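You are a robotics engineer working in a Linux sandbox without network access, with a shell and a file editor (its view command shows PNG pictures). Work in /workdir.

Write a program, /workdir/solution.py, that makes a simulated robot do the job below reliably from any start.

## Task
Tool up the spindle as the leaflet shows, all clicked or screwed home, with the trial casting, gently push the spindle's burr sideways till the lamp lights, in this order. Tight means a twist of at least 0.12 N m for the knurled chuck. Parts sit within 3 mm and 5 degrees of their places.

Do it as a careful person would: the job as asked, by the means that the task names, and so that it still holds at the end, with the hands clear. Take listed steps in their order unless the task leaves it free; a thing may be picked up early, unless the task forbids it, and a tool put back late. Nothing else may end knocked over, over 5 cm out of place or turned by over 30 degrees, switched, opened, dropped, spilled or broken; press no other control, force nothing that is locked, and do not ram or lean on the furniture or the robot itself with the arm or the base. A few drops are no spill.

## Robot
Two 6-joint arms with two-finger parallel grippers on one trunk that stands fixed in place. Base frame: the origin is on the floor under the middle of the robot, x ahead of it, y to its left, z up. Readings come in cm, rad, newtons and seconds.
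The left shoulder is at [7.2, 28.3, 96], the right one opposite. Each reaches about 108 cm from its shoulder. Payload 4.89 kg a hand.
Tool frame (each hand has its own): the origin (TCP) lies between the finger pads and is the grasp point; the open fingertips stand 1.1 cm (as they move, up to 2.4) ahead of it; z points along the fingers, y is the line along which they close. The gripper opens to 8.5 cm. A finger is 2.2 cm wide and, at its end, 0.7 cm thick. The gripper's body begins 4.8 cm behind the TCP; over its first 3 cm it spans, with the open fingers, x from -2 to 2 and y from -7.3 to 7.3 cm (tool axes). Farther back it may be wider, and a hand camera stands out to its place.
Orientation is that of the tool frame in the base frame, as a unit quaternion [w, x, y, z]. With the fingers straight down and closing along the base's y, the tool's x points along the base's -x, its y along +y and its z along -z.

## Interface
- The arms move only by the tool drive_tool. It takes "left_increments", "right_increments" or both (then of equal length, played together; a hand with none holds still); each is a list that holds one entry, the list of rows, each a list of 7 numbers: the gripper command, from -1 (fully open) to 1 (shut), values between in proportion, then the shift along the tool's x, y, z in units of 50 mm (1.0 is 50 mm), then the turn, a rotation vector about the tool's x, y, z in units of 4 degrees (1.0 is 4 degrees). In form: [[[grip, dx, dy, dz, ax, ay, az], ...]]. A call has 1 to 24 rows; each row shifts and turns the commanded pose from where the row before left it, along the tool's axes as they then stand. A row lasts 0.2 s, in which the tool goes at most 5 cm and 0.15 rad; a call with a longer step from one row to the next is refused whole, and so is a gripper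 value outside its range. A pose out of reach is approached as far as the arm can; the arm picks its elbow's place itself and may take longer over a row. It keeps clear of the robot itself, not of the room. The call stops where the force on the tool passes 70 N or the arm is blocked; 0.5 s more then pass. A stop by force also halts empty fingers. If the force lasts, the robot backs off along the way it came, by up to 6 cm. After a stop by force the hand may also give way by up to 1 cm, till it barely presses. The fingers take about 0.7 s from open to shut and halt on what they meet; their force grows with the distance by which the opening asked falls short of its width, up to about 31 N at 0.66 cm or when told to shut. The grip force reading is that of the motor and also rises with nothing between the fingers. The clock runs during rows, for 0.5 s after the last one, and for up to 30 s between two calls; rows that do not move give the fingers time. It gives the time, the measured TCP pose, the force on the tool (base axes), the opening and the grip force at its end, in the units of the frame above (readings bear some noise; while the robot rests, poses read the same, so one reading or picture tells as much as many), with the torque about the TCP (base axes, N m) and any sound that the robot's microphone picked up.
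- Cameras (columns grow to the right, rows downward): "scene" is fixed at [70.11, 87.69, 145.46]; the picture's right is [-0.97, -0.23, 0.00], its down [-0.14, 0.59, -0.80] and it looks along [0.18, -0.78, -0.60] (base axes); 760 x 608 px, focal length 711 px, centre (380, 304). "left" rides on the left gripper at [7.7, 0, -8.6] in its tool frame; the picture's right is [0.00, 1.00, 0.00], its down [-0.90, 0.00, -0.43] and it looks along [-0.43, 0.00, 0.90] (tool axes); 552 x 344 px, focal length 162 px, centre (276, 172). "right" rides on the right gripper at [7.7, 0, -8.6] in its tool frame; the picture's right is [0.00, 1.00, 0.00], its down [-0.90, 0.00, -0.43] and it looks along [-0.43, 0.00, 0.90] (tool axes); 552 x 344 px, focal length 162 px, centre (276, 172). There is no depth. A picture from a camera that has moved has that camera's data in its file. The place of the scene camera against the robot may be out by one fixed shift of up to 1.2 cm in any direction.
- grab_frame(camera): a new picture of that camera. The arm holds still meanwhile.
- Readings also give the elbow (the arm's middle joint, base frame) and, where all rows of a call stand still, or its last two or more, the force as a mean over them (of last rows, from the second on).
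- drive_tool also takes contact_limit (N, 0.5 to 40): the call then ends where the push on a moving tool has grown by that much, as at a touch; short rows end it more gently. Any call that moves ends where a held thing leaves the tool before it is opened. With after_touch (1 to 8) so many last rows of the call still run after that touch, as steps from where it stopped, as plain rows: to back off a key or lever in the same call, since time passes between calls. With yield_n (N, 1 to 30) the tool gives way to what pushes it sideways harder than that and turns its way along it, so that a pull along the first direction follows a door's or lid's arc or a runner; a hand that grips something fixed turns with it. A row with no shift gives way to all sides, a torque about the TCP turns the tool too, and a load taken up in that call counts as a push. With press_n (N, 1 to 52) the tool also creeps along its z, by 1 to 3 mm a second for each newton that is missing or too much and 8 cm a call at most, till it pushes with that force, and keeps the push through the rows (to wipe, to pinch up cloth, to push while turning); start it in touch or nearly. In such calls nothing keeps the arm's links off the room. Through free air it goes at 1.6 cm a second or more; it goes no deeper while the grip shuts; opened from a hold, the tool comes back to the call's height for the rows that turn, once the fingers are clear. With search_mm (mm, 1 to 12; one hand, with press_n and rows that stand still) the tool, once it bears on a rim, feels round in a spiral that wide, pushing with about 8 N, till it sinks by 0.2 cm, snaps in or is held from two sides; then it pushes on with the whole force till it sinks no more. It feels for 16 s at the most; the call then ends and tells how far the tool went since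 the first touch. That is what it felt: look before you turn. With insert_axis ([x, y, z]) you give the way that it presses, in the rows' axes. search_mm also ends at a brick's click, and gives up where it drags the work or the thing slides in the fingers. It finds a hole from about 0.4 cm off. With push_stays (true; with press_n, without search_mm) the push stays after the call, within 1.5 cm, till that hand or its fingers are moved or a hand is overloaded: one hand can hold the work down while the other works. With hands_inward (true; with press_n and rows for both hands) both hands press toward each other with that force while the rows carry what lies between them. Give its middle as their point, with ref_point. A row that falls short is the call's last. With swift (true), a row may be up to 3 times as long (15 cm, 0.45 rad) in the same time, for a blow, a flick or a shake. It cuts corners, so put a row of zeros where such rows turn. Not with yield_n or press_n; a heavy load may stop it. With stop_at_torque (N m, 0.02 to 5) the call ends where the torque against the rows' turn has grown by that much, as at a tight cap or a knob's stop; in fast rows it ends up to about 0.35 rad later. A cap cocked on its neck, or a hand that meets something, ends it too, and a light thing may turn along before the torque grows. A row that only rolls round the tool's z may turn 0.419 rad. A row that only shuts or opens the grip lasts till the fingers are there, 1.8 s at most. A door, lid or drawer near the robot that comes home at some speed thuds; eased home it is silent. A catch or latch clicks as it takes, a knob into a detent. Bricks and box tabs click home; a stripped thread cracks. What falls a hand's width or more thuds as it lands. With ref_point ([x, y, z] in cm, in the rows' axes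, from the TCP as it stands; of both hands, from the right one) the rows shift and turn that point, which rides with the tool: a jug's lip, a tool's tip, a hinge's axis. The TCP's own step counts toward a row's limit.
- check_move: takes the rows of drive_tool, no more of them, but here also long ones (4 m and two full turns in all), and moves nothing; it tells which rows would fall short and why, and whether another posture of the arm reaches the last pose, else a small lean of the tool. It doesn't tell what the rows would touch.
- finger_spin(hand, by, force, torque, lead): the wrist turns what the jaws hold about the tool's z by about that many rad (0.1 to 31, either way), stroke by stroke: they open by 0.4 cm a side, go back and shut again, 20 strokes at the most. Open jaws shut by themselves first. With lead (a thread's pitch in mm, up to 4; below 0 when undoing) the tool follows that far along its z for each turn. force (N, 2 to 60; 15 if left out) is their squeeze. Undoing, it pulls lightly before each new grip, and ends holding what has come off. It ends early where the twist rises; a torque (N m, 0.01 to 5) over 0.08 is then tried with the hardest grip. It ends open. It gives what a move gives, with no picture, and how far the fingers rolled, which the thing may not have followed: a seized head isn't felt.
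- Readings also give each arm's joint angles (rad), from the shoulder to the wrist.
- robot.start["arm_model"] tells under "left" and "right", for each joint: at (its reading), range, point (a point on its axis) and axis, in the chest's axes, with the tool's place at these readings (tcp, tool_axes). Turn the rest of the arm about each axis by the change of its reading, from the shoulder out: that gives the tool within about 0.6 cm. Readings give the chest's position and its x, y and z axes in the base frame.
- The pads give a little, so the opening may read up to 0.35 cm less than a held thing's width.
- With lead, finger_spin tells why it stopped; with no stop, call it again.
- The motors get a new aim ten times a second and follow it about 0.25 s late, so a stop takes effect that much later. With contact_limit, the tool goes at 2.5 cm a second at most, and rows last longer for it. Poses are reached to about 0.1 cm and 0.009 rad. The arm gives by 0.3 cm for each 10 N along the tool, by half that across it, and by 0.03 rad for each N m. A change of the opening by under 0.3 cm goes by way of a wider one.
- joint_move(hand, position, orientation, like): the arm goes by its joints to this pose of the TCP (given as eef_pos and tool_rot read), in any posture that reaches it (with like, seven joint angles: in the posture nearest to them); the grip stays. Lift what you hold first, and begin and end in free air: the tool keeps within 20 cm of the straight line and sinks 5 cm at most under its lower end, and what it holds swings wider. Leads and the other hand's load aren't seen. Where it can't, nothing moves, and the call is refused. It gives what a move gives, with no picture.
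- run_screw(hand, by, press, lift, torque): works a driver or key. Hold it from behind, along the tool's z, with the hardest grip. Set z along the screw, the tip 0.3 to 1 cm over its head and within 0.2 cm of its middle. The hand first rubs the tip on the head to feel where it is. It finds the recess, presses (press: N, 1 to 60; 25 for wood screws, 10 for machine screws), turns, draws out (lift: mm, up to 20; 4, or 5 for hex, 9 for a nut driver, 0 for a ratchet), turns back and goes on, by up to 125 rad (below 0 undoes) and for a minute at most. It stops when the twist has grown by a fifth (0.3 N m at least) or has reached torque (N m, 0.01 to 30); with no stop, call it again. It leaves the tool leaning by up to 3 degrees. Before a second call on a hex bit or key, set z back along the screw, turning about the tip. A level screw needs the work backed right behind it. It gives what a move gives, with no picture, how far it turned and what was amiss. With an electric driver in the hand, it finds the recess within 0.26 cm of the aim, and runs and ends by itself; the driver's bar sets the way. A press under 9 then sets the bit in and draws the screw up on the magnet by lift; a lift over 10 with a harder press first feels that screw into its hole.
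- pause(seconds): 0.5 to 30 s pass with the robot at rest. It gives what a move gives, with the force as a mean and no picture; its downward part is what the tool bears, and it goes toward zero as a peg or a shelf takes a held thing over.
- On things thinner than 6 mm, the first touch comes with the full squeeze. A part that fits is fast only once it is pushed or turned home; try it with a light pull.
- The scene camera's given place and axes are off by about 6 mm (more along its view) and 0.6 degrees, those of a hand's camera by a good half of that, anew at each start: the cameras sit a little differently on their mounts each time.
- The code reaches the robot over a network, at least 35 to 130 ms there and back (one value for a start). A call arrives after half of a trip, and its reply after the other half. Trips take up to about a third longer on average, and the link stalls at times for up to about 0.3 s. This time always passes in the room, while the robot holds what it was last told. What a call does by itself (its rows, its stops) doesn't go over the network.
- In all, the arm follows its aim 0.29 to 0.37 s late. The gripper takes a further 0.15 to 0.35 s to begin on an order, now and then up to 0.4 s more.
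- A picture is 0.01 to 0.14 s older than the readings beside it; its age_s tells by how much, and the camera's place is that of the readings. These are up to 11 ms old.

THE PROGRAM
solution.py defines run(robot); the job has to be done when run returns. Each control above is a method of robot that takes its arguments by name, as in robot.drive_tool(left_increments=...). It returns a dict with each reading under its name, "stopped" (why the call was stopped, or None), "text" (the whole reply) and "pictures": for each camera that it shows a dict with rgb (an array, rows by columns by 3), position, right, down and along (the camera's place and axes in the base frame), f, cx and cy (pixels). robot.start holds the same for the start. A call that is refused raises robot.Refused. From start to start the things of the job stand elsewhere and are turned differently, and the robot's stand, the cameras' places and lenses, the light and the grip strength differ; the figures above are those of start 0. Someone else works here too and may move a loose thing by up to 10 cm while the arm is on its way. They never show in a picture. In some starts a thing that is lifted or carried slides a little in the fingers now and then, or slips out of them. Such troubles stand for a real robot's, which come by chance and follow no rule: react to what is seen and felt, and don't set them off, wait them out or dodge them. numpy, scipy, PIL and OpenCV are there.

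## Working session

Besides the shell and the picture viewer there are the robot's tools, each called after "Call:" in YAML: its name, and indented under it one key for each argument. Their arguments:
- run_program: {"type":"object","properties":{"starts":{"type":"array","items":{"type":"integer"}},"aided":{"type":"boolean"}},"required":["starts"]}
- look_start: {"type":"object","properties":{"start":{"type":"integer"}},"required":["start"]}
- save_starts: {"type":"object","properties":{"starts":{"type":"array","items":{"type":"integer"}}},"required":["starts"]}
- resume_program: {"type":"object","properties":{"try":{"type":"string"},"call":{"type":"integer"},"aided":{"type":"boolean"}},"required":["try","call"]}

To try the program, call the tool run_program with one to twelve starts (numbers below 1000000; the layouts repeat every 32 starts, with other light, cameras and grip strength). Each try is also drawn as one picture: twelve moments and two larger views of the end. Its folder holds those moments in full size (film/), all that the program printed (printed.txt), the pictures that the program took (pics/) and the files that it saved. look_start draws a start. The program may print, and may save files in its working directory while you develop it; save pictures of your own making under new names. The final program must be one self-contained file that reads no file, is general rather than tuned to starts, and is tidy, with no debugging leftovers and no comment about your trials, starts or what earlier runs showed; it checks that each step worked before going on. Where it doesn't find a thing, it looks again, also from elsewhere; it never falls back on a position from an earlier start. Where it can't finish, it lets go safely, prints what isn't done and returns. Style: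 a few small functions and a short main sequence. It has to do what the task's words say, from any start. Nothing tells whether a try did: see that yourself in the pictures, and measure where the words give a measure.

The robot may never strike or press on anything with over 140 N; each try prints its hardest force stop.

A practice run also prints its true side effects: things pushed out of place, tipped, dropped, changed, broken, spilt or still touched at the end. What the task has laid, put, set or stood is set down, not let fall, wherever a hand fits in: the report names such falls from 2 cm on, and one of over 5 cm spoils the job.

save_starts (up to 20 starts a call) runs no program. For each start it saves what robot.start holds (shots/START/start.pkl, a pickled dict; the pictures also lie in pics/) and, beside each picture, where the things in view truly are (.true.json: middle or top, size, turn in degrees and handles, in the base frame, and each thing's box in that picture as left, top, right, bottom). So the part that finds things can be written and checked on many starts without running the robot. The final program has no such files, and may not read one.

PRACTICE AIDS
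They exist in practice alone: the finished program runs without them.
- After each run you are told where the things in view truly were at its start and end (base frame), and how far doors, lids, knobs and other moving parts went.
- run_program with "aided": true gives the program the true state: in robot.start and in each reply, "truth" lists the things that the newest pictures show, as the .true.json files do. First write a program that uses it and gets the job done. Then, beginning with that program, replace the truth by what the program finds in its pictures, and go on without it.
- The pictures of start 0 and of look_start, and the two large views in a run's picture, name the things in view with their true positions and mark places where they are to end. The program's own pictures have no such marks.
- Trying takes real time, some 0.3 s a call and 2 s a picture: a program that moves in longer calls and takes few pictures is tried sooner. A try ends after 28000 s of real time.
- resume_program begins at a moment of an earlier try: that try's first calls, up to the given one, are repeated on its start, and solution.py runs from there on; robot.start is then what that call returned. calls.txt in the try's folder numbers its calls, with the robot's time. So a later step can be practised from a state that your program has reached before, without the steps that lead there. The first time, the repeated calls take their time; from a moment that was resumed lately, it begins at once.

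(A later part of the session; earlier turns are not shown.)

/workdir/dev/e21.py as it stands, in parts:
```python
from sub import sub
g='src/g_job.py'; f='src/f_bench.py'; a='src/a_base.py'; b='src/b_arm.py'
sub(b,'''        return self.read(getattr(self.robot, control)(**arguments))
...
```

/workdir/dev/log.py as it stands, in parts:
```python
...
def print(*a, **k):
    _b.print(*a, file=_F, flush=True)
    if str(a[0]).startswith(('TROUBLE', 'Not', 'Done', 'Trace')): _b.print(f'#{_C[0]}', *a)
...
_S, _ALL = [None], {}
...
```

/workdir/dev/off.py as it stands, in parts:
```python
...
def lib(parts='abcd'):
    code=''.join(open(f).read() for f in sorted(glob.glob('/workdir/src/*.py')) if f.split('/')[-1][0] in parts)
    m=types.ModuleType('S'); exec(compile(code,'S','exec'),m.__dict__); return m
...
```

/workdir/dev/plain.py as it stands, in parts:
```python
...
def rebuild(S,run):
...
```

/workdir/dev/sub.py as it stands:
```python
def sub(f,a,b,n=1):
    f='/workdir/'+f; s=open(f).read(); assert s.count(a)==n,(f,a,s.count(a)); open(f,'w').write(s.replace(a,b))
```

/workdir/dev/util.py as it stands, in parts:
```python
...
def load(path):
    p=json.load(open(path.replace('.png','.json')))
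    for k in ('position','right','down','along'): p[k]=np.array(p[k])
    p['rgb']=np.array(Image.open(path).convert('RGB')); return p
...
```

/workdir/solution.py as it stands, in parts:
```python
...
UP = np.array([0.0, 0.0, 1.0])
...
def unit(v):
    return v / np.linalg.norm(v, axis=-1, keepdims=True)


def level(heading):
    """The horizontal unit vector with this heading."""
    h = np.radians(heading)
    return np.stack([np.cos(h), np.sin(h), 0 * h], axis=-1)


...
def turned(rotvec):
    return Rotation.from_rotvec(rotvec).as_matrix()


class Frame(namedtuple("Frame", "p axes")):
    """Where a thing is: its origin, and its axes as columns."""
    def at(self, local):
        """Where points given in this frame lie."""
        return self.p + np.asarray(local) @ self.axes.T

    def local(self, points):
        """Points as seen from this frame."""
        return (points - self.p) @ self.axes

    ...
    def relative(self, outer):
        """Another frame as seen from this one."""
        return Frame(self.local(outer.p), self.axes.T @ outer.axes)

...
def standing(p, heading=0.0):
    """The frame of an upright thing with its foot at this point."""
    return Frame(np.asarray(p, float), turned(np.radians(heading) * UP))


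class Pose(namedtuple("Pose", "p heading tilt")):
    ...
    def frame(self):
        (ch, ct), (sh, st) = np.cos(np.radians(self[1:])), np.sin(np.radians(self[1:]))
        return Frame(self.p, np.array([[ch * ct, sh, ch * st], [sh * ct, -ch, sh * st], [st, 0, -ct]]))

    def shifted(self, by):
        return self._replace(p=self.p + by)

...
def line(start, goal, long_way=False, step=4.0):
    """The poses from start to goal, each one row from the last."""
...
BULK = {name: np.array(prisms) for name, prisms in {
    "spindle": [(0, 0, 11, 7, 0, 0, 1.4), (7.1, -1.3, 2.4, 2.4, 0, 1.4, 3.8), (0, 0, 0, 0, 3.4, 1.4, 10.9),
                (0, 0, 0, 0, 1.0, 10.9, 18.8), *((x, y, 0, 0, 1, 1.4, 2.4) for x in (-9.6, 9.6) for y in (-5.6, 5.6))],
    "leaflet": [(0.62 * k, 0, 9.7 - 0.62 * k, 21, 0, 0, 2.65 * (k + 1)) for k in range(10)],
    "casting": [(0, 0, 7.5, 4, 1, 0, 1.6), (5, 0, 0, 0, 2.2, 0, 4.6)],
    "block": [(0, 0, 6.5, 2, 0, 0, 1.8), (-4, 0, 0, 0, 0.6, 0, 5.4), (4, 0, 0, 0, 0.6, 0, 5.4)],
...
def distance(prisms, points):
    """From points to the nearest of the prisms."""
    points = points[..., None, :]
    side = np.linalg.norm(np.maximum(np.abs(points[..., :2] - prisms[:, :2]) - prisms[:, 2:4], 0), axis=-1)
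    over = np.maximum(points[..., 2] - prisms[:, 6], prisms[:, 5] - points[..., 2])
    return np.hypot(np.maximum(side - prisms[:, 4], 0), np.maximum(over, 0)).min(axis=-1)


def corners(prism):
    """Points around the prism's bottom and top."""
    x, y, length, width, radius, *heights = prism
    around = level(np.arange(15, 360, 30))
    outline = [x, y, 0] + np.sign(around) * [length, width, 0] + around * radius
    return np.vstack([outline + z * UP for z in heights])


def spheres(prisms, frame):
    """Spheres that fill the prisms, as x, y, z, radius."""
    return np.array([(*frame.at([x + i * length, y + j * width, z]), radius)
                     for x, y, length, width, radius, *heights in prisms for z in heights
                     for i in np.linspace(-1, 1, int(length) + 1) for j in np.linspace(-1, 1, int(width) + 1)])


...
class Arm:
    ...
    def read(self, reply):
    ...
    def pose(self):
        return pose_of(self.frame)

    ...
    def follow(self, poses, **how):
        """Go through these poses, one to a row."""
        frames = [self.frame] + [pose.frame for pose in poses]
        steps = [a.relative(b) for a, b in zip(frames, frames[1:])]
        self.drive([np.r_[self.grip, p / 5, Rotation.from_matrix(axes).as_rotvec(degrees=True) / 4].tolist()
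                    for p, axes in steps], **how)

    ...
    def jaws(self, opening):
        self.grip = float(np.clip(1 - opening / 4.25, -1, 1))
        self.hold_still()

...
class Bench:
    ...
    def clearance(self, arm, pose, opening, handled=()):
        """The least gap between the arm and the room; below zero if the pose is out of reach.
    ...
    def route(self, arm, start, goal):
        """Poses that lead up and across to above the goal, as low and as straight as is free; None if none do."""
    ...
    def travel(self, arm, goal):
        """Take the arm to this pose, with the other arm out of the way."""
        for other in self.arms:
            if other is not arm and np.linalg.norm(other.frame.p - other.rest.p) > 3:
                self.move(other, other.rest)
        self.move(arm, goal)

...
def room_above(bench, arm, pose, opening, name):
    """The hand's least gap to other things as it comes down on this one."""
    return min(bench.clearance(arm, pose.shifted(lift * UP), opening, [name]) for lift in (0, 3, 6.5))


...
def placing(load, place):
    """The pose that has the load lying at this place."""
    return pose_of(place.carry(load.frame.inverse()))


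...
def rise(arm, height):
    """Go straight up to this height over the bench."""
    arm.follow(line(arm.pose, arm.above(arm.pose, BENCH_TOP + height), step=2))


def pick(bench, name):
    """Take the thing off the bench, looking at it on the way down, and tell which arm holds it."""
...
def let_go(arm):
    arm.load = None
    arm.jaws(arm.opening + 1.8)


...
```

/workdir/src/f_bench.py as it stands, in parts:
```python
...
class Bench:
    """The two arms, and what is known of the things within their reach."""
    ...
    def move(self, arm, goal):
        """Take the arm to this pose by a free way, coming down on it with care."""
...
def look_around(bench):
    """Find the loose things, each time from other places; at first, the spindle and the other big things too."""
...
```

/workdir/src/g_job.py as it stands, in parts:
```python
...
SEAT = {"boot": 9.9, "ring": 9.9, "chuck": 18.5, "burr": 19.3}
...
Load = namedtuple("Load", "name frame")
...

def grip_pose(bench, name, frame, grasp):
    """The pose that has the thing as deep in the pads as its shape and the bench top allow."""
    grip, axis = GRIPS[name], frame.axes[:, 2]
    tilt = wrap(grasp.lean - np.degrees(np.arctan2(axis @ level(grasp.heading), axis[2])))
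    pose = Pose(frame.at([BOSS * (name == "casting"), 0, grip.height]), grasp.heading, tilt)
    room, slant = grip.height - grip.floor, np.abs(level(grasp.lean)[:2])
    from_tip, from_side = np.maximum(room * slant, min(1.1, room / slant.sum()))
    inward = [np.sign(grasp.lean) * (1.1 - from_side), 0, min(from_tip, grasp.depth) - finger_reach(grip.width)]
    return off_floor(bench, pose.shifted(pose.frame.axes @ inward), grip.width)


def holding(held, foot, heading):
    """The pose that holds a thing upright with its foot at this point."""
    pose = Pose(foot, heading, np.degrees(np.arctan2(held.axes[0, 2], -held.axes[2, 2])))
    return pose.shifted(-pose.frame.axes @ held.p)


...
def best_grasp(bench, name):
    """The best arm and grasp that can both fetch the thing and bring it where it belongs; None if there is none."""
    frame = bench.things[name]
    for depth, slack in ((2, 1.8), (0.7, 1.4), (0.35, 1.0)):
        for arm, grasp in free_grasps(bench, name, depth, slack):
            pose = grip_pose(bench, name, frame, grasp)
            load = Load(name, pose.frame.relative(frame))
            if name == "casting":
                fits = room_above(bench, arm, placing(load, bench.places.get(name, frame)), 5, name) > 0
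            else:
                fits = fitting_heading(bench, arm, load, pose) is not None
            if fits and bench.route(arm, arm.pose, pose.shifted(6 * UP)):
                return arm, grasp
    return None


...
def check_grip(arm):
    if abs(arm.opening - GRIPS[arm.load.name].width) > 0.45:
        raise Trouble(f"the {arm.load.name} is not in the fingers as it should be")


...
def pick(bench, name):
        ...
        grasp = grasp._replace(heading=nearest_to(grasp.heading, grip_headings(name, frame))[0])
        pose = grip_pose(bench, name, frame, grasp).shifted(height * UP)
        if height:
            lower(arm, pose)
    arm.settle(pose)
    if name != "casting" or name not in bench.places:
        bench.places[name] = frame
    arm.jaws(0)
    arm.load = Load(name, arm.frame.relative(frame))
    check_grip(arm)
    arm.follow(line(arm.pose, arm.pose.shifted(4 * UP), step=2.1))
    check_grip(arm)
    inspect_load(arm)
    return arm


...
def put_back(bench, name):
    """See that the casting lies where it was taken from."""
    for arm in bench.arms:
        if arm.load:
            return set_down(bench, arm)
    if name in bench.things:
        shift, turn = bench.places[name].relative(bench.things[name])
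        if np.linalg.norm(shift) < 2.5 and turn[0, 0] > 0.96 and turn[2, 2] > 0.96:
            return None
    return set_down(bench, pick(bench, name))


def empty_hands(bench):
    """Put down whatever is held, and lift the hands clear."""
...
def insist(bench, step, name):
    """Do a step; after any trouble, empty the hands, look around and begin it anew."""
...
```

```bash
cd /workdir && cat dev/plain.py dev/t28.py dev/mk.py dev/log.py dev/x6.py; ls runs | tail -30; sed -n 255,300p runs/046_start104/calls.txt | cut -c1-200
```

```text
"offline state of a run without the hook: calibrated arms, known things, and views by picture number"
from off import *
np.set_printoptions(precision=2,suppress=True,linewidth=200)
def rebuild(S,run):
    files=[f for f in sorted(glob.glob(f'/workdir/runs/{run}/pics/*.png')) if not f.split('/')[-1].startswith('000')]
    vs,arms=views_of(S,files[:25]); area=S.bench_area(vs[:4]); known={}
    for n in('spindle','casting','leaflet'): known[n]=S.spots(n,vs[:4],area,known)[0]
    for side,own in(('right',vs[:2]+vs[4:10]),('left',vs[2:4]+vs[15:21])):
        arms[side].spindle=known['spindle']=S.calibrate(arms[side],own,known['spindle'])[0]
    b=S.Bench(arms['left'].robot); b.arms=[arms['right'],arms['left']]; b.area=area; b.things=known; b.views=vs[4:]
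    S.place_things(b,b.loose+['block'])
    num={int(f.split('/')[-1][:3]):f for f in files}
    return b,(lambda ns,opening=0:views_of(S,[num[n] for n in ns],opening,arms)[0]),sorted(num)
from plain import *
S=lib('abcdefg'); b,views,nums=rebuild(S,'046_start104')
nums=[n for n in nums if n>320]; known={n:b.things[n] for n in('spindle','leaflet','block')}
rf=S.refined; log=[]
def r2(name,views,frame,leeway,*a):
    x=rf(name,views,frame,leeway,*a); log.append((leeway,x)); return x
S.refined=r2
for g in range(0,len(nums),9):
    V=views(nums[g:g+9]); sp=[s._replace(p=b.under(s.p)) for s in S.spots('casting',V,b.area,known)]; t=time.time(); log.clear()
    x=S.locate('casting',V,sp); print(g,round(x.share,2),x.frame.at(2.3*S.UP),round(S.bearing(x.frame.axes[:,0])),x.frame.axes[2],round(S.shape('casting',x.frame)[:,2].min(),2),round(time.time()-t,1))
    print('    ',[(round(y.share,2),round(S.shape('casting',y.frame)[:,2].min(),1)) for l,y in log if l is S.PROPPED][:3])
"mk.py RUN CALL SCRIPT: solution.py = src + log + bench state rebuilt from the run + script (defines go(bench))"
from looks import *
import base64,zlib
def state(run,call):
    S=lib('abcdefg'); L=looks(S,run)
    arms={s:[l for l in L if l['side']==s and l['call']<=call][-1] for s in('left','right')}
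    V=[l['view']() for l in L[:4]]; area=S.bench_area(V); known={}
    for n in('spindle','casting','leaflet'): known[n]=S.spots(n,V,area,known)[0]
    known['spindle']=sp=S.Frame(*arms['left']['spindle']); known['block']=S.standing(sp.p+[11.5,-29,0],90)
    T={}
    for l in L:
        if l['call']<=call: T.update(l['truth'])
    loose=[]
    for n in('boot','ring','chuck','burr','casting'):
        t=T[N[n]]; on=t['centre'][2]>80 and np.linalg.norm(np.array(t['centre'][:2])-sp.p[:2])<1
        known[n]=S.standing(sp.at(S.SEAT[n]*S.UP)) if on else S.standing([*t['centre'][:2],74],t['yaw'])
        if not on: loose.append(n)
    ls=lambda f:[np.asarray(x).tolist() for x in f]
    return dict(area=np.packbits(area).tobytes(),shape=area.shape,things={n:ls(f) for n,f in known.items()},loose=loose,
        arms={s:dict(mount=l['mount'].tolist(),colour=l['colour'].tolist(),spindle=ls(l['spindle'])) for s,l in arms.items()})
if __name__=='__main__':
    run,call,script=sys.argv[1],int(sys.argv[2]),sys.argv[3]
    st=state('/workdir/runs/'+run,call); s0=pickle.load(open('/workdir/shots/0/start.pkl','rb'))
    st['model']={s:{'point':np.asarray(s0['arm_model'][s]['point']).tolist()} for s in('left','right')}
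    code=''.join(open(f).read() for f in sorted(glob.glob('/workdir/src/*.py')))+open('/workdir/dev/log.py').read()
    code+=f"\nimport base64,zlib\n_ST=_pk.loads(zlib.decompress(base64.b64decode({base64.b64encode(zlib.compress(pickle.dumps(st)))!r})))\n"+'''
def _run(robot):
    robot.start.setdefault('arm_model',_ST['model']); b=Bench(robot); F=lambda f:Frame(np.array(f[0]),np.array(f[1]))
    b.area=np.unpackbits(np.frombuffer(_ST['area'],np.uint8))[:np.prod(_ST['shape'])].reshape(_ST['shape'])>0
    b.things={n:F(f) for n,f in _ST['things'].items()}; b.loose=_ST['loose']
    for a in b.arms:
        q=_ST['arms'][a.side]; a.mount,a.bench_colour,a.spindle=np.array(q['mount']),np.array(q['colour']),F(q['spindle'])
    _S[0]=b.things['spindle'].p; go(b)
'''+open('/workdir/dev/'+script).read()
    open('/workdir/solution.py','w').write(code); print(st['loose'],{n:np.round(f[0],1) for n,f in st['things'].items()})


# ======== development logging
import time as _time, traceback as _tb
import builtins as _b, pickle as _pk
_F = open('log.txt', 'w'); _LOOKS = []
def print(*a, **k):
    _b.print(*a, file=_F, flush=True)
    if str(a[0]).startswith(('TROUBLE', 'Not', 'Done', 'Trace')): _b.print(f'#{_C[0]}', *a)
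np.set_printoptions(precision=2, suppress=True, linewidth=220)
_N = dict(boot='rubber boot', ring='clamp ring', chuck='knurled chuck', burr='round burr', casting='trial casting', spindle='test spindle')
_H = dict(boot=1.6, ring=0.55, chuck=1.58, burr=2.37, casting=2.3, spindle=5.45)
_T, _C = {}, [0]
def _err(name, frame):
    t = _T.get(_N.get(name))
    if t is None or frame is None: return 'no truth'
    return f"err {frame.at(_H[name] * UP) - t['centre']} tilt est {np.degrees(np.arccos(np.clip(frame.axes[2, 2], -1, 1))):.1f} true {t.get('tilt')}"
_plain_call = Arm.call
def _trouble(self, *a): Exception.__init__(self, *a); print('TROUBLE', str(a[0])[:110])
Trouble.__init__ = _trouble
def _call(self, control, **arguments):
    r = _plain_call(self, control, **arguments); _C[0] += 1; self.force = np.array(r[self.side + '_ft_force'])
    extra = [l for l in r['text'].split('\n') if not l.startswith(("left_", "right_", "chest", "t:", "right joints", "left joints"))]
    how = ' '.join(f'{k[:5]}={v}' for k, v in arguments.items() if k in ('press_n', 'yield_n', 'search_mm', 'contact_limit', 'by', 'torque'))
    if self.load or extra or how:
        n = len(arguments.get(self.side + '_increments', [[]])[0])
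        foot = '' if not self.load else f"foot {self.frame.carry(self.load.frame).p - self.spindle.p}"
        print(f"  #{_C[0]} t{r['t']:.1f} {self.side[0]} {control[:5]}{n} {how or ''} p{self.frame.p} h{self.pose.heading:.0f} t{self.pose.tilt:.0f} F{self.force} w{self.opening} {foot}", ' / '.join(extra))
    return r
def _look(self):
    r = self.robot.grab_frame(camera=self.side); _C[0] += 1
    _T.clear(); _T.update({t['name']: t for t in r.get('truth') or []})
    _ALL.update(_T)
    if self.load:
        t = _T.get(_N[self.load.name])
        if t: print(f"  #{_C[0]} look: held {self.load.name} true-spindle {np.array(t['centre']) - _S[0] if _S[0] is not None else ''} tilt {t.get('tilt')} in tool {self.frame.local(np.array(t['centre']))}")
    elif self.spindle is not None and np.linalg.norm((self.frame.p - self.spindle.p)[:2]) < 4:
        print(f"  #{_C[0]} look:", [(k, t['centre'], t.get('tilt')) for k, t in _T.items() if np.linalg.norm((np.array(t['centre']) - self.spindle.p)[:2]) < 3 and 'gimbal' not in k], [t['now'] for t in _T.values() if 'now' in t])
    if 'test spindle' in _T: _S[0] = np.array(_T['test spindle']['centre']) * [1, 1, 0] + 74 * UP
    pic = r["pictures"][self.side]
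    _LOOKS.append(dict(call=_C[0], side=self.side, frame=tuple(self.frame), opening=self.opening, mount=self.mount.copy(), colour=self.bench_colour,
                       load=self.load and (self.load.name, tuple(self.load.frame)), spindle=self.spindle and tuple(self.spindle), truth=dict(_T),
                       position=list(pic['position']), by=_tb.extract_stack()[-2].name))
    return View(self, pic)
_S, _ALL = [None], {}
Arm.call, Arm.look = _call, _look
def _wrap(fname, after):
    f = globals()[fname]
    def g(*a, **k):
        r = f(*a, **k); after(r, *a, **k); return r
    globals()[fname] = g
_wrap('refined', lambda r, name, views, *a, **k: len(views) == 1 and _tb.extract_stack()[-3].name in ('pick', 'inspect_load') and print(f"  #{_C[0]} fit {name} share {r.share:.2f}", _err(name, r.frame)))
_wrap('calibrate', lambda r, arm, *a: print('calib', arm.side, round(r[1], 2), r[0].p - (_S[0] if _S[0] is not None else 0), arm.mount * [1, 1, 1, 57, 57, 57]))
_wrap('locate', lambda r, name, *a: print('locate', name, round(r.share, 2), r.frame and r.frame.p, r.frame and r.frame.axes[:, 2], 'true', _ALL.get(_N.get(name), {}).get('centre'), _ALL.get(_N.get(name), {}).get('tilt')))
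_wrap('best_grasp', lambda r, bench, name: r and print(f'#{_C[0]} grasp', name, r[0].side, round(r[1].heading), r[1].lean, r[1].depth))
_wrap('nudge', lambda r, bench, name: print(f'#{_C[0]} nudged', name))
_wrap('rise', lambda r, arm, h: _tb.extract_stack()[-3].name in ('put_on', 'screw_on') and arm.look())
_wrap('check_grip', lambda r, arm: _tb.extract_stack()[-3].name == 'put_on' and arm.look())
_run = run
def run(robot):
    try: _run(robot)
    except Exception: print(_tb.format_exc())
    _pk.dump(_LOOKS, open('looks.pkl', 'wb'))
def go(bench):
    rng = np.random.default_rng(SEED); held = []
    for a in bench.arms: a.hold_still()
    look_around(bench)
    sp, bl = bench.things['spindle'].p, bench.things['block'].p
    todo = TARGETS(sp, bl)
    while todo:
        target, push = todo.pop(0)
        if not insist(bench, lambda b, n: held.append(pick(b, n)), NAME): print('Not recovered'); return
        arm = held[-1]; print('Done pick; next target', target, push)
        floor = bench.under(np.array(target))
        opts = []
        for h, dt in product(HEADINGS, (35, -35, 60, -60, 90, -90)):
            p = holding(arm.load.frame, floor, h); p = p._replace(tilt=p.tilt + dt)
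            f = p.frame.carry(arm.load.frame); low = min(f.at(s.points)[:, 2].min() for s in SOLIDS[NAME])
            p = p.shifted((floor - f.at(MIDDLE[NAME] * UP)) * [1, 1, 0] + (floor[2] + DROP - low) * UP)
            if abs(p.tilt) < 60 and bench.clearance(arm, p, arm.opening + 1.8) > 0.3 and bench.clearance(arm, p.shifted(5 * UP), 4) > 0.5: opts.append(p)
        p = next((opts[i] for i in rng.permutation(len(opts)) if bench.route(arm, arm.pose, opts[i])), None)
        if p is None:
            print('Not placeable'); set_down(bench, arm); continue
        try: bench.travel(arm, p)
        except Trouble as e:
            print('TROUBLE in test', e); empty_hands(bench); look_around(bench); todo.insert(0, (target, push)); continue
        let_go(arm); rise(arm, 16); arm.jaws(0); look_around(bench)
        if push is not None and NAME in bench.things:
            for tilt, turn, a in product((0, 25), (90, -90), bench.arms):
                poses = stroke(bench, NAME, push, turn, tilt, 0)
                if all(bench.clearance(a, q, 0, [NAME]) > 0.1 for q in poses[:4]):
                    bench.travel(a, poses[0]); a.jaws(0); a.settle(poses[1]); lower(a, poses[2])
                    a.follow(line(a.pose, poses[-1], step=0.25), contact_limit=2.5); a.follow(line(a.pose, a.pose.shifted(-1.5 * level(push)))); rise(a, 16); break
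            look_around(bench)
    print('Done last', insist(bench, put_on, NAME))
039_start24
039_start29
039_start42
039_start46
039_start49
039_start83
039_start86
039_start87
039_start90
039_start92
039_start94
039_start95
040_start42
041_start42
042_start42
043_start42
044_start42
045_start24
046_start100
046_start101
046_start102
046_start103
046_start104
046_start105
046_start106
046_start107
046_start108
046_start109
046_start110
046_start111
255 629.3 s drive_tool
256 631.0 s drive_tool
257 632.3 s drive_tool
258 638.4 s drive_tool
259 640.7 s drive_tool
260 642.0 s drive_tool
261 642.0 s grab_frame
262 644.0 s drive_tool
263 644.1 s grab_frame
264 645.9 s drive_tool
265 645.9 s grab_frame
266 646.9 s joint_move
267 649.1 s drive_tool
268 650.2 s drive_tool
269 650.2 s grab_frame
270 656.7 s drive_tool
271 659.7 s drive_tool
272 660.5 s drive_tool
273 661.5 s drive_tool
274 662.3 s drive_tool
275 663.2 s drive_tool
276 664.5 s drive_tool
277 665.8 s drive_tool
278 667.1 s drive_tool
279 670.7 s drive_tool
280 676.0 s drive_tool
281 676.0 s grab_frame
282 679.4 s drive_tool
283 679.4 s grab_frame
284 681.9 s drive_tool
285 681.9 s grab_frame
286 685.4 s drive_tool
287 685.4 s grab_frame
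288 689.0 s drive_tool
289 689.0 s grab_frame
290 693.9 s drive_tool
291 699.5 s drive_tool
292 701.6 s drive_tool
293 701.6 s grab_frame
294 704.3 s drive_tool
295 704.4 s grab_frame
296 707.1 s drive_tool
297 707.1 s grab_frame
298 709.7 s drive_tool
299 709.7 s grab_frame
300 715.0 s drive_tool
```

```bash
cd /workdir && cat dev/sub.py && python - <<'E'
import sys; sys.path.insert(0,'dev')
from sub import sub
sub('src/f_bench.py' if 'def grip_pose' in open('src/f_bench.py').read() else 'src/g_job.py',
'''    room, slant = grip.height - grip.floor, np.abs(level(grasp.lean)[:2])
''','''    room = grip.height - grip.floor - 3.5 * abs(axis @ level(grasp.heading + 90))
    slant = np.abs(level(grasp.lean)[:2])
''')
sub('src/g_job.py','''def holding(held, foot, heading):''','''def gripped(name, tool, frame):
    """The load that a thing becomes when the pads shut on it, which sets its axis square to them."""
    p, axes = tool.relative(frame)
    turn = turned(np.cross(axes[:, 2], unit(axes[:, 2] * [1, 0, 1])))
    return Load(name, Frame(turn @ p, turn @ axes))


def holding(held, foot, heading):''')
sub('src/g_job.py','load = Load(name, pose.frame.relative(frame))','load = gripped(name, pose.frame, frame)')
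sub('src/g_job.py','''    arm.load = Load(name, arm.frame.relative(frame))
    check_grip(arm)
    arm.follow(''','''    arm.load = gripped(name, arm.frame, frame)
    check_grip(arm)
    arm.follow(''')
sub('src/g_job.py','turn[0, 0] > 0.96 and turn[2, 2] > 0.96','turn[0, 0] > 0.96 and turn[2, 2] > 0.995')
E
cat > dev/mk2.py <<'E'
"mk2.py RUN SCRIPT loose...: like mk.py, for runs without the hook"
from plain import *
import base64,zlib,pickle
run,script=sys.argv[1:3]; loose=sys.argv[3:]
S=lib('abcdefg'); b,views,nums=rebuild(S,run)
ls=lambda f:[np.asarray(x).tolist() for x in f]
places={'casting':ls(b.things['casting'])}
for n in('boot','ring','chuck','burr'):
    if n not in loose: b.things[n]=S.standing(b.things['spindle'].at(S.SEAT[n]*S.UP))
st=dict(area=np.packbits(b.area).tobytes(),shape=b.area.shape,things={n:ls(f) for n,f in b.things.items()},loose=loose,places=places,
    arms={a.side:dict(mount=a.mount.tolist(),colour=a.bench_colour.tolist(),spindle=ls(a.spindle)) for a in b.arms})
s0=pickle.load(open('/workdir/shots/0/start.pkl','rb'))
st['model']={s:{'point':np.asarray(s0['arm_model'][s]['point']).tolist()} for s in('left','right')}
code=''.join(open(f).read() for f in sorted(glob.glob('/workdir/src/*.py')))+open('/workdir/dev/log.py').read()
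code+=f"\nimport base64,zlib\n_ST=_pk.loads(zlib.decompress(base64.b64decode({base64.b64encode(zlib.compress(pickle.dumps(st)))!r})))\n"+'''
def _run(robot):
    robot.start.setdefault('arm_model',_ST['model']); b=Bench(robot); F=lambda f:Frame(np.array(f[0]),np.array(f[1]))
    b.area=np.unpackbits(np.frombuffer(_ST['area'],np.uint8))[:np.prod(_ST['shape'])].reshape(_ST['shape'])>0
    b.things={n:F(f) for n,f in _ST['things'].items()}; b.loose=_ST['loose']; b.places={n:F(f) for n,f in _ST['places'].items()}
    for a in b.arms:
        q=_ST['arms'][a.side]; a.mount,a.bench_colour,a.spindle=np.array(q['mount']),np.array(q['colour']),F(q['spindle'])
    _S[0]=b.things['spindle'].p; go(b)
'''+open('/workdir/dev/'+script).read()
open('/workdir/solution.py','w').write(code); print({n:np.round(f[0],1) for n,f in st['things'].items()})
E
cat > dev/x10.py <<'E'
def go(bench):
    empty_hands(bench); look_around(bench)
    insist(bench, push_burr, 'casting'); print('Done push')
    insist(bench, put_back, 'casting'); print('Done back')
    empty_hands(bench)
    for arm in bench.arms: bench.move(arm, arm.rest)
E
cp solution.py dev/solution_046.py
cd dev && python mk2.py 046_start104 x10.py casting
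```

```text
def sub(f,a,b,n=1):
    f='/workdir/'+f; s=open(f).read(); assert s.count(a)==n,(f,a,s.count(a)); open(f,'w').write(s.replace(a,b))
{'spindle': array([75. ,  7.9, 74. ]), 'casting': array([79.3, 35.3, 74. ]), 'leaflet': array([102.2,  43.8,  74. ]), 'boot': array([75. ,  7.9, 83.9]), 'block': array([ 86.6, -20.9,  74. ]), 'ring': array([75. ,  7.9, 83.9]), 'chuck': array([75. ,  7.9, 92.5]), 'burr': array([75. ,  7.9, 93.3])}
```

Call:
resume_program:
  try: "046_start104"
  call: 278
  aided: true

```text
start 104: the program ran to its end; ended at 1766 s after 567 calls; force stops 1, the hardest at 76 N; side effects: none; picture: runs/047_start104/film.png
truly, at the start (base frame, cm): rubber boot middle [75.5, -35.3, 75.6], turned 144.0 degrees; clamp ring middle [76.0, -14.9, 74.5], turned 43.0 degrees; knurled chuck middle [67.4, -12.7, 75.6], turned 113.0 degrees; round burr middle [90.8, -11.4, 76.4], turned -15.0 degrees; trial casting middle [79.3, 35.3, 76.3], turned -13.0 degrees; test spindle middle [75.0, 8.0, 79.4], turned -90.0 degrees; test spindle nose middle [75.0, 8.0, 88.5], turned to 0.0 degrees (shut -4.0, open 4.0)
truly, at the end (base frame, cm): rubber boot middle [75.5, -35.3, 75.6], turned 144.0 degrees; clamp ring middle [70.6, -22.2, 74.5], turned 34.0 degrees; knurled chuck middle [75.0, 8.0, 93.5], turned 131.0 degrees; round burr middle [62.1, 25.8, 74.6], turned 34.0 degrees; trial casting middle [79.9, 18.8, 98.8], turned 179.0 degrees; test spindle middle [75.0, 8.0, 79.4], turned -90.0 degrees; test spindle nose middle [75.0, 8.0, 88.5], turned to 0.0 degrees (shut -4.0, open 4.0); leaflet middle [102.4, 43.9, 87.3], turned -88.0 degrees; tapered burr middle [86.5, -17.0, 76.9], turned -90.0 degrees
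truly, parts that move: test spindle nose turns from -4 (shut) to 4 (open) degrees: 0 at the start, -1.2 to 0.3 on the way, 0 at the end; test spindle gimbal turns from -4 (shut) to 4 (open) degrees: 0 at the start, 0 to 0 on the way, 0 at the end
#39 TROUBLE the left arm did not arrive (stopped in row 22 (left hand): the held thing left the tool; the commanded pose i
#92 TROUBLE the lamp did not light
#152 TROUBLE the lamp did not light
#215 TROUBLE the lamp did not light
#276 TROUBLE the lamp did not light
#340 TROUBLE the lamp did not light
#391 TROUBLE the left arm did not arrive (stopped in row 10 (left hand): the held thing left the tool; the commanded pose i
#442 TROUBLE the lamp did not light
#505 TROUBLE the lamp did not light
#567 TROUBLE the lamp did not light
#567 Traceback (most recent call last):
  File "solution.py", line 1269, in run
    try: _run(robot)
         ~~~~^^^^^^^
  File "solution.py", line 1282, in _run
    _S[0]=b.things['spindle'].p; go(b)
                                 ~~^^^
  File "solution.py", line 1285, in go
    insist(bench, push_burr, 'casting'); print('Done push')
    ~~~~~~^^^^^^^^^^^^^^^^^^^^^^^^^^^^^
  File "solution.py", line 1184, in insist
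    return step(bench, name)
  File "solution.py", line 1147, in push_burr
    raise Trouble("the lamp did not light")
<run_path>.Trouble: the lamp did not light
```

```bash
cd /workdir && cat > dev/x11.py <<'E'
def _run(robot):
    bench = Bench(robot); rng = np.random.default_rng(int(abs(robot.start['left_eef_pos'][0]) * 100))
    look_around(bench); sp = bench.things['spindle']
    for k in range(3):
        held = []
        insist(bench, lambda b, n: held.append(pick(b, n)), 'casting'); arm = held[-1]
        print('Done pick', k, arm.opening)
        if k == 2: break
        # lay it with one end on the spindle's plate
        for _ in range(4000):
            f = standing(sp.at([rng.uniform(-18, 18), rng.uniform(-16, 16), 0]), rng.uniform(-180, 180))
            pts = sp.local(f.at(corners(BULK['casting'][0])[:12])); on = (np.abs(pts[:, :2]) < [10, 6]).all(1)
            if (np.abs(sp.local(f.p)[:2]) < [12.5, 8.5]).all() or on.sum() < 2: continue
            if distance(BULK['spindle'][1:4], sp.local(spheres(BULK['casting'], f)[:, :3]) + 2 * UP).min() < 2.2: continue
            p = placing(arm.load, Frame(f.p + 2.6 * UP, f.axes))
            if room_above(bench, arm, p, 6, 'spindle') > 0.5 and bench.clearance(arm, p.shifted(5 * UP), 6) > 1 and bench.route(arm, arm.pose, p.shifted(4 * UP)): break
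        else: print('Not placeable'); break
        try:
            bench.travel(arm, p.shifted(4 * UP)); arm.follow(line(arm.pose, p.shifted(-1.2 * UP), step=0.5), contact_limit=3)
        except Trouble: pass
        let_go(arm); rise(arm, 29); arm.jaws(0); look_around(bench)
        c = bench.things.get('casting'); print('Done laid', c and (c.p, np.degrees(np.arccos(c.axes[2, 2])).round(1)), _ALL['trial casting']['centre'], _ALL['trial casting'].get('tilt'))
    insist(bench, put_back, 'casting'); print('Done back')
    empty_hands(bench)
    for arm in bench.arms: bench.move(arm, arm.rest)
E
cat src/*.py dev/log.py dev/x11.py > solution.py
```

```text
(no output)
```

Call:
run_program:
  starts: [104,3,10,21]
  aided: true

```text
start 104: the program ran to its end; ended at 623 s after 288 calls; force stops 0; side effects: none; picture: runs/048_start104/film.png
truly, at the start (base frame, cm): rubber boot middle [75.5, -35.3, 75.6], turned 144.0 degrees; clamp ring middle [76.0, -14.9, 74.5], turned 43.0 degrees; knurled chuck middle [67.4, -12.7, 75.6], turned 113.0 degrees; round burr middle [90.8, -11.4, 76.4], turned -15.0 degrees; trial casting middle [79.3, 35.3, 76.3], turned -13.0 degrees; test spindle middle [75.0, 8.0, 79.4], turned -90.0 degrees; test spindle nose middle [75.0, 8.0, 88.5], turned to 0.0 degrees (shut -4.0, open 4.0)
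truly, at the end (base frame, cm): rubber boot middle [75.5, -35.3, 75.6], turned 144.0 degrees; clamp ring middle [76.0, -14.9, 74.5], turned 43.0 degrees; knurled chuck middle [67.4, -12.7, 75.6], turned 113.0 degrees; round burr middle [90.8, -11.4, 76.4], turned -15.0 degrees; trial casting middle [79.3, 35.4, 76.3], turned -12.0 degrees; test spindle middle [75.0, 8.0, 79.4], turned -90.0 degrees
truly, parts that move: test spindle nose turns from -4 (shut) to 4 (open) degrees: 0 at the start, 0 to 0 on the way, 0 at the end; test spindle gimbal turns from -4 (shut) to 4 (open) degrees: 0 at the start, 0 to 0 on the way, 0 at the end
#70 Done pick 0 4.1
#97 Done laid (array([84.37, 21.95, 75.45]), np.float64(9.6)) [84.5, 22.4, 77.7] 10
#110 Done pick 1 4.05
#137 Done laid (array([88.24,  5.19, 75.24]), np.float64(6.2)) [88.9, 5.1, 77.1] 6
#149 Done pick 2 4.06
#150 TROUBLE the left arm did not arrive (stopped in row 10 (left hand): the held thing left the tool; the commanded pose i
#190 TROUBLE the left arm did not arrive (stopped in row 19 (left hand): the held thing left the tool; the commanded pose i
#231 TROUBLE the left arm did not arrive (stopped in row 24 (left hand): the held thing left the tool; the commanded pose i
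#280 Done back

start 3: the program ran to its end; ended at 501 s after 234 calls; force stops 0; side effects: none; picture: runs/048_start3/film.png
truly, at the start (base frame, cm): rubber boot middle [73.7, -36.8, 75.6], turned 129.0 degrees; clamp ring middle [87.0, -45.6, 74.5], turned -104.0 degrees; knurled chuck middle [107.0, -32.9, 75.6], turned 116.0 degrees; round burr middle [84.6, -16.3, 76.4], turned -100.0 degrees; trial casting middle [86.5, 23.7, 76.3], turned 26.0 degrees; test spindle middle [80.0, -2.0, 79.4], turned -90.0 degrees; test spindle nose middle [80.0, -2.0, 88.5], turned to 0.0 degrees (shut -4.0, open 4.0); test spindle gimbal middle [80.0, -2.0, 84.6], turned to 0.0 degrees (shut -4.0, open 4.0)
truly, at the end (base frame, cm): rubber boot middle [73.7, -36.8, 75.6], turned 129.0 degrees; clamp ring middle [87.0, -45.6, 74.5], turned -104.0 degrees; knurled chuck middle [107.0, -32.9, 75.6], turned 116.0 degrees; round burr middle [84.6, -16.3, 76.4], turned -100.0 degrees; trial casting middle [86.3, 23.7, 76.3], turned 26.0 degrees; test spindle middle [80.0, -2.0, 79.4], turned -90.0 degrees
truly, parts that move: test spindle nose turns from -4 (shut) to 4 (open) degrees: 0 at the start, 0 to 0 on the way, 0 at the end; test spindle gimbal turns from -4 (shut) to 4 (open) degrees: 0 at the start, 0 to 0 on the way, 0 at the end
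#70 Done pick 0 4.08
#98 Done laid None [67.9, -14.0, 77.3] 13
#98 TROUBLE the casting was not found
#137 Done pick 1 4.0
#164 Done laid (array([86.85, 13.53, 75.49]), np.float64(10.5)) [87.1, 13.8, 77.8] 10
#176 Done pick 2 3.97
#177 TROUBLE the left arm did not arrive (stopped in row 8 (left hand): the held thing left the tool; the commanded pose is
#226 Done back

start 10: the program ran to its end; ended at 968 s after 419 calls; force stops 0; side effects: none; picture: runs/048_start10/film.png
truly, at the start (base frame, cm): rubber boot middle [92.0, 24.8, 75.6], turned -168.0 degrees; clamp ring middle [92.9, 14.8, 74.5], turned -16.0 degrees; knurled chuck middle [76.0, -29.8, 75.6], turned 31.0 degrees; round burr middle [70.4, -11.9, 76.4], turned -145.0 degrees; trial casting middle [74.8, 40.0, 76.3], turned -13.0 degrees; test spindle middle [75.0, 18.0, 79.4], turned -90.0 degrees; test spindle nose middle [75.0, 18.0, 88.5], turned to 0.0 degrees (shut -4.0, open 4.0); barrel burr middle [86.5, -15.0, 76.8], turned -90.0 degrees; tapered burr middle [86.5, -7.0, 76.9], turned -90.0 degrees
truly, at the end (base frame, cm): rubber boot middle [92.0, 24.8, 75.6], turned -168.0 degrees; clamp ring middle [92.9, 14.8, 74.5], turned -16.0 degrees; knurled chuck middle [76.0, -29.8, 75.6], turned 31.0 degrees; round burr middle [70.4, -11.9, 76.4], turned -145.0 degrees; trial casting middle [62.5, 30.3, 77.2], turned -49.0 degrees; test spindle middle [75.0, 18.0, 79.4], turned -90.0 degrees; test spindle nose middle [75.0, 18.0, 88.5], turned to 0.0 degrees (shut -4.0, open 4.0); test spindle gimbal middle [75.0, 18.0, 84.6], turned to 0.0 degrees (shut -4.0, open 4.0); tapered burr middle [86.5, -7.0, 76.9], turned -90.0 degrees; barrel burr middle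 [86.5, -15.0, 76.8], turned -90.0 degrees
truly, parts that move: test spindle nose turns from -4 (shut) to 4 (open) degrees: 0 at the start, 0 to 0 on the way, 0 at the end; test spindle gimbal turns from -4 (shut) to 4 (open) degrees: 0 at the start, 0 to 0 on the way, 0 at the end
#63 TROUBLE the casting is not where it was
#103 Done pick 0 4.06
#130 Done laid (array([89.72, 11.4 , 75.28]), np.float64(1.9)) [89.8, 11.4, 77.6] 2
#143 Done pick 1 4.08
#172 Done laid None [62.5, 30.3, 77.2] 13
#172 TROUBLE the casting was not found
#199 TROUBLE the casting was not found
#227 TROUBLE the casting was not found
#255 TROUBLE the casting was not found
#282 TROUBLE the casting was not found
#310 TROUBLE the casting was not found
#337 TROUBLE the casting was not found
#365 TROUBLE the casting was not found
#391 TROUBLE the casting was not found
#419 TROUBLE the casting was not found
#419 Traceback (most recent call last):
  File "solution.py", line 1269, in run
    try: _run(robot)
         ~~~~^^^^^^^
  File "solution.py", line 1277, in _run
    insist(bench, lambda b, n: held.append(pick(b, n)), 'casting'); arm = held[-1]
    ~~~~~~^^^^^^^^^^^^^^^^^^^^^^^^^^^^^^^^^^^^^^^^^^^^^^^^^^^^^^^^
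  File "solution.py", line 1184, in insist
    return step(bench, name)
  File "solution.py", line 1277, in <lambda>
    insist(bench, lambda b, n: held.append(pick(b, n)), 'casting'); arm = held[-1]
                                           ~~~~^^^^^^
  File "solution.py", line 869, in pick
    raise Trouble(f"the {name} was not found")
<run_path>.Trouble: the casting was not found

start 21: the program ran to its end; ended at 437 s after 195 calls; force stops 0; side effects: none; picture: runs/048_start21/film.png
truly, at the start (base frame, cm): rubber boot middle [78.1, -14.4, 75.6], turned 108.0 degrees; clamp ring middle [91.2, 7.2, 74.5], turned -25.0 degrees; knurled chuck middle [72.9, -0.8, 75.6], turned -141.0 degrees; round burr middle [83.6, 3.3, 76.4], turned 8.0 degrees; trial casting middle [74.3, 45.0, 76.3], turned -63.0 degrees; test spindle middle [75.0, 18.0, 79.4], turned -90.0 degrees; test spindle nose middle [75.0, 18.0, 88.5], turned to 0.0 degrees (shut -4.0, open 4.0); barrel burr middle [86.5, -15.0, 76.8], turned -90.0 degrees; tapered burr middle [86.5, -7.0, 76.9], turned -90.0 degrees
truly, at the end (base frame, cm): rubber boot middle [78.1, -14.4, 75.6], turned 108.0 degrees; clamp ring middle [91.2, 7.2, 74.5], turned -25.0 degrees; knurled chuck middle [72.9, -0.8, 75.6], turned -141.0 degrees; round burr middle [83.6, 3.3, 76.4], turned 8.0 degrees; trial casting middle [74.2, 44.9, 76.3], turned -63.0 degrees; test spindle middle [75.0, 18.0, 79.4], turned -90.0 degrees
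truly, parts that move: test spindle nose turns from -4 (shut) to 4 (open) degrees: 0 at the start, 0 to 0 on the way, 0 at the end; test spindle gimbal turns from -4 (shut) to 4 (open) degrees: 0 at the start, 0 to 0 on the way, 0 at the end
#70 Done pick 0 4.11
#71 TROUBLE the left arm did not arrive (stopped in row 12 (left hand): the held thing left the tool; the commanded pose i
#96 Done laid (array([75.93, 41.89, 74.  ]), np.float64(0.0)) [76.0, 41.9, 76.3] 0
#108 Done pick 1 4.05
#109 TROUBLE the left arm did not arrive (stopped in row 20 (left hand): the held thing left the tool; the commanded pose i
solution.py:1293: RuntimeWarning: invalid value encountered in arccos
  c = bench.things.get('casting'); print('Done laid', c and (c.p, np.degrees(np.arccos(c.axes[2, 2])).round(1)), _ALL['trial casting']['centre'], _ALL['trial casting'].get('tilt'))
#132 Done laid (array([70.36, 35.11, 74.  ]), np.float64(nan)) [70.4, 35.1, 76.3] 0
#136 TROUBLE the casting is not where it was
#177 Done pick 2 4.08
#187 Done back
```

```bash
cd /workdir && ls runs/048_start104; grep -v '^locate \(boot\|ring\|chuck\|burr\)' runs/048_start104/log.txt | sed -n '/#137/,$p' | cut -c1-260 | head -120
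```

```text
calls.txt
film
film.png
log.txt
looks.pkl
pics
printed.txt
solution.py
#137 grasp casting left 39 0 2
  #139 t331.6 l drive5 conta=8 p[85.48  9.06 85.75] h40 t-5 F[-0.1 -0.3 -0.2] w0.01  
  #141 fit casting share 0.71 err [0.14 0.09 0.43] tilt est 6.2 true 6
  #142 t335.4 l drive7 conta=4 p[86.19  9.23 82.82] h38 t-5 F[0.  0.4 0.9] w5.93  
  #143 fit casting share 0.58 err [0.2  0.16 0.43] tilt est 6.2 true 6
  #144 t337.3 l drive5 conta=4 p[86.17  9.33 80.3 ] h38 t-5 F[-0.3  0.5  0.1] w5.93  
  #145 fit casting share 0.49 err [0.25 0.17 0.43] tilt est 6.2 true 6
  #148 t342.0 l drive2  p[86.19  9.4  83.71] h37 t-5 F[ 0.  -0.3 -6.3] w4.06 foot [13.97 -2.82  5.5 ] 
  #149 look: held casting true-spindle [13.8 -2.9  7.1] tilt 5 in tool [-0.29  4.99  2.68]
  #149 fit casting share 0.36 err [0.47 0.25 0.69] tilt est 4.9 true 5
  #149 fit casting share 0.91 err [0.08 0.03 0.09] tilt est 5.4 true 5
Done pick 2 4.06
  #150 t346.0 l drive24  p[86.2   9.34 90.78] h37 t-2 F[-1.  -0.2  1.7] w0.0 foot [13.84 -2.72 11.92] stopped in row 10 (left hand): the held thing left the tool; the commanded pose is now the measured one
TROUBLE the left arm did not arrive (stopped in row 10 (left hand): the held thing left the tool; the commanded pose i
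  #154 t349.6 l drive1  p[86.23  9.36 90.73] h37 t-2 F[-1.2  0.1  0. ] w0.0 foot [13.86 -2.7  11.87] 
locate casting 0.8 [89.95  6.61 74.7 ] [0.08 0.   1.  ] true [90.1, 6.7, 77.0] 5
#177 grasp casting left 45 0 2
  #179 t411.6 l drive3 conta=8 p[86.65 10.26 85.11] h45 t-3 F[-0.7  0.1  0.2] w0.0  
  #181 fit casting share 0.91 err [ 0.08 -0.09 -0.01] tilt est 4.5 true 5
  #182 t415.3 l drive6 conta=4 p[86.69 10.21 82.08] h45 t-4 F[ 0.1 -0.2 -0.2] w5.89  
  #183 fit casting share 0.90 err [ 0.06 -0.09 -0.01] tilt est 4.5 true 5
  #184 t417.1 l drive5 conta=4 p[86.77 10.2  79.8 ] h45 t-3 F[ 0.3 -0.7 -0.8] w5.89  
  #185 fit casting share 0.87 err [ 0.04 -0.08 -0.01] tilt est 4.5 true 5
  #188 t421.5 l drive2  p[86.71 10.3  83.1 ] h45 t-4 F[ 0.4 -0.1 -6. ] w4.01 foot [15.07 -1.45  4.87] 
  #189 look: held casting true-spindle [15.1 -1.4  7. ] tilt 6 in tool [-0.08  5.02  2.1 ]
  #189 fit casting share 0.62 err [0.18 0.   0.17] tilt est 3.8 true 6
  #189 fit casting share 0.84 err [0.08 0.04 0.14] tilt est 7.3 true 6
  #190 t427.0 l drive24  p[86.12 15.16 96.65] h89 t-0 F[-0.6  0.9  0.5] w0.01 foot [16.28  7.14 18.49] stopped in row 19 (left hand): the held thing left the tool; the commanded pose is now the measured one
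TROUBLE the left arm did not arrive (stopped in row 19 (left hand): the held thing left the tool; the commanded pose i
  #194 t430.6 l drive1  p[86.12 15.15 96.6 ] h89 t-0 F[-0.1  0.5 -0.6] w0.01 foot [16.28  7.12 18.44] 
locate casting 0.76 [91.22 14.22 74.  ] [0. 0. 1.] true [91.2, 14.3, 76.3] 0
#217 grasp casting left 262 0 2
  #220 t490.5 l drive2 conta=8 p[86.25 14.9  84.05] h-98 t-0 F[ 0.7 -0.3  0.8] w0.0  
  #222 fit casting share 0.93 err [ 0.04 -0.12  0.  ] tilt est 0.0 true 0
  #223 t494.3 l drive7 conta=4 p[86.31 14.89 81.  ] h-98 t0 F[ 0.3 -1.2 -0.6] w5.84  
  #224 fit casting share 0.92 err [ 0.04 -0.11  0.  ] tilt est 0.0 true 0
  #225 t496.1 l drive5 conta=4 p[86.36 14.78 78.63] h-98 t0 F[-0.2 -0.6 -0.1] w5.84  
  #226 fit casting share 0.85 err [ 0.03 -0.12  0.  ] tilt est 0.0 true 0
  #229 t500.7 l drive2  p[86.18 14.81 82.  ] h-97 t-0 F[-0.3  0.3 -7.5] w4.09 foot [16.21  6.31  3.97] 
  #230 look: held casting true-spindle [16.1  6.3  6.3] tilt 1 in tool [-0.12 -4.94  1.71]
  #230 fit casting share 0.74 err [ 0.06 -0.05 -0.03] tilt est 0.2 true 1
  #230 fit casting share 0.80 err [ 0.03 -0.11  0.09] tilt est 1.1 true 1
  #231 t507.1 l drive24  p[84.52 31.86 81.97] h101 t-0 F[ 0.  -0.4 -0.2] w0.01 foot [ 4.59 22.9   3.92] stopped in row 24 (left hand): the held thing left the tool; the commanded pose is now the measured one
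TROUBLE the left arm did not arrive (stopped in row 24 (left hand): the held thing left the tool; the commanded pose i
  #235 t510.6 l drive1  p[84.52 31.86 81.97] h101 t-0 F[-0.6  0.  -0.2] w0.01 foot [ 4.6  22.88  3.92] 
  #252 t547.3 l drive2 conta=8 p[84.96  1.83 89.18] h60 t20 F[ 0.6  0.2 -0.7] w0.01  
locate casting 0.8 [81.63 24.64 75.31] [-0.17  0.19  0.97] true [81.2, 25.2, 77.5] 15
#259 grasp casting left -48 0 2
  #263 fit casting share 0.90 err [ 0.05 -0.1   0.04] tilt est 14.9 true 15
  #264 t585.0 l drive6 conta=4 p[84.64 28.67 82.25] h-48 t15 F[-0.7  0.2 -0.1] w5.97  
  #265 fit casting share 0.86 err [ 0.02 -0.12  0.04] tilt est 14.9 true 15
  #266 t586.9 l drive5 conta=4 p[84.65 28.8  79.84] h-48 t15 F[-0.3 -0.5 -0.7] w5.97  
  #267 fit casting share 0.85 err [ 0.04 -0.11  0.04] tilt est 14.9 true 15
  #270 t591.5 l drive2  p[84.68 28.76 83.12] h-48 t15 F[ 1.2  0.2 -6.1] w4.07 foot [ 6.64 16.71  5.2 ] 
  #271 look: held casting true-spindle [ 6.2 17.1  7.3] tilt 15 in tool [-0.06  5.04  1.85]
  #271 fit casting share 0.72 err [ 0.14 -0.05  0.12] tilt est 15.0 true 15
  #271 fit casting share 0.81 err [ 0.03 -0.01 -0.15] tilt est 14.8 true 15
  #272 t595.0 l drive11  p[84.31 34.32 83.13] h-102 t0 F[-0.2  0.2 -6.5] w4.07 foot [ 4.4  27.33  5.07] 
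  #273 look: held casting true-spindle [ 4.4 27.4  7.3] tilt 1 in tool [-0.02  5.03  1.83]
  #273 fit casting share 0.72 err [ 0.04 -0.05  0.07] tilt est 0.4 true 1
  #273 fit casting share 0.81 err [ 0.11 -0.05  0.07] tilt est 1.8 true 1
  #274 t597.7 l drive8 conta=3 p[84.17 34.25 79.46] h-102 t-0 F[-0.7  0.3 -6.2] w4.07 foot [ 4.25 27.39  1.43] 
  #275 t598.5 l drive1  p[84.18 34.25 79.46] h-102 t-0 F[ 0.4 -0.4 -6.1] w4.07 foot [ 4.26 27.39  1.43] 
  #276 t601.2 l drive10 press=3 p[84.12 34.3  78.21] h-102 t-0 F[-1.3  0.1 -5.9] w4.07 foot [ 4.18 27.45  0.2 ] 
  #277 t603.9 l drive10 press=3 p[84.17 34.31 78.14] h-102 t-0 F[ 1.4  0.1 -3.4] w4.07 foot [ 4.21 27.45  0.16] 
  #278 t606.6 l drive10 press=14 p[84.19 34.29 78.06] h-102 t-1 F[-2.7 -0.2  8.2] w4.07 foot [ 4.26 27.45  0.06] 
Done back
```

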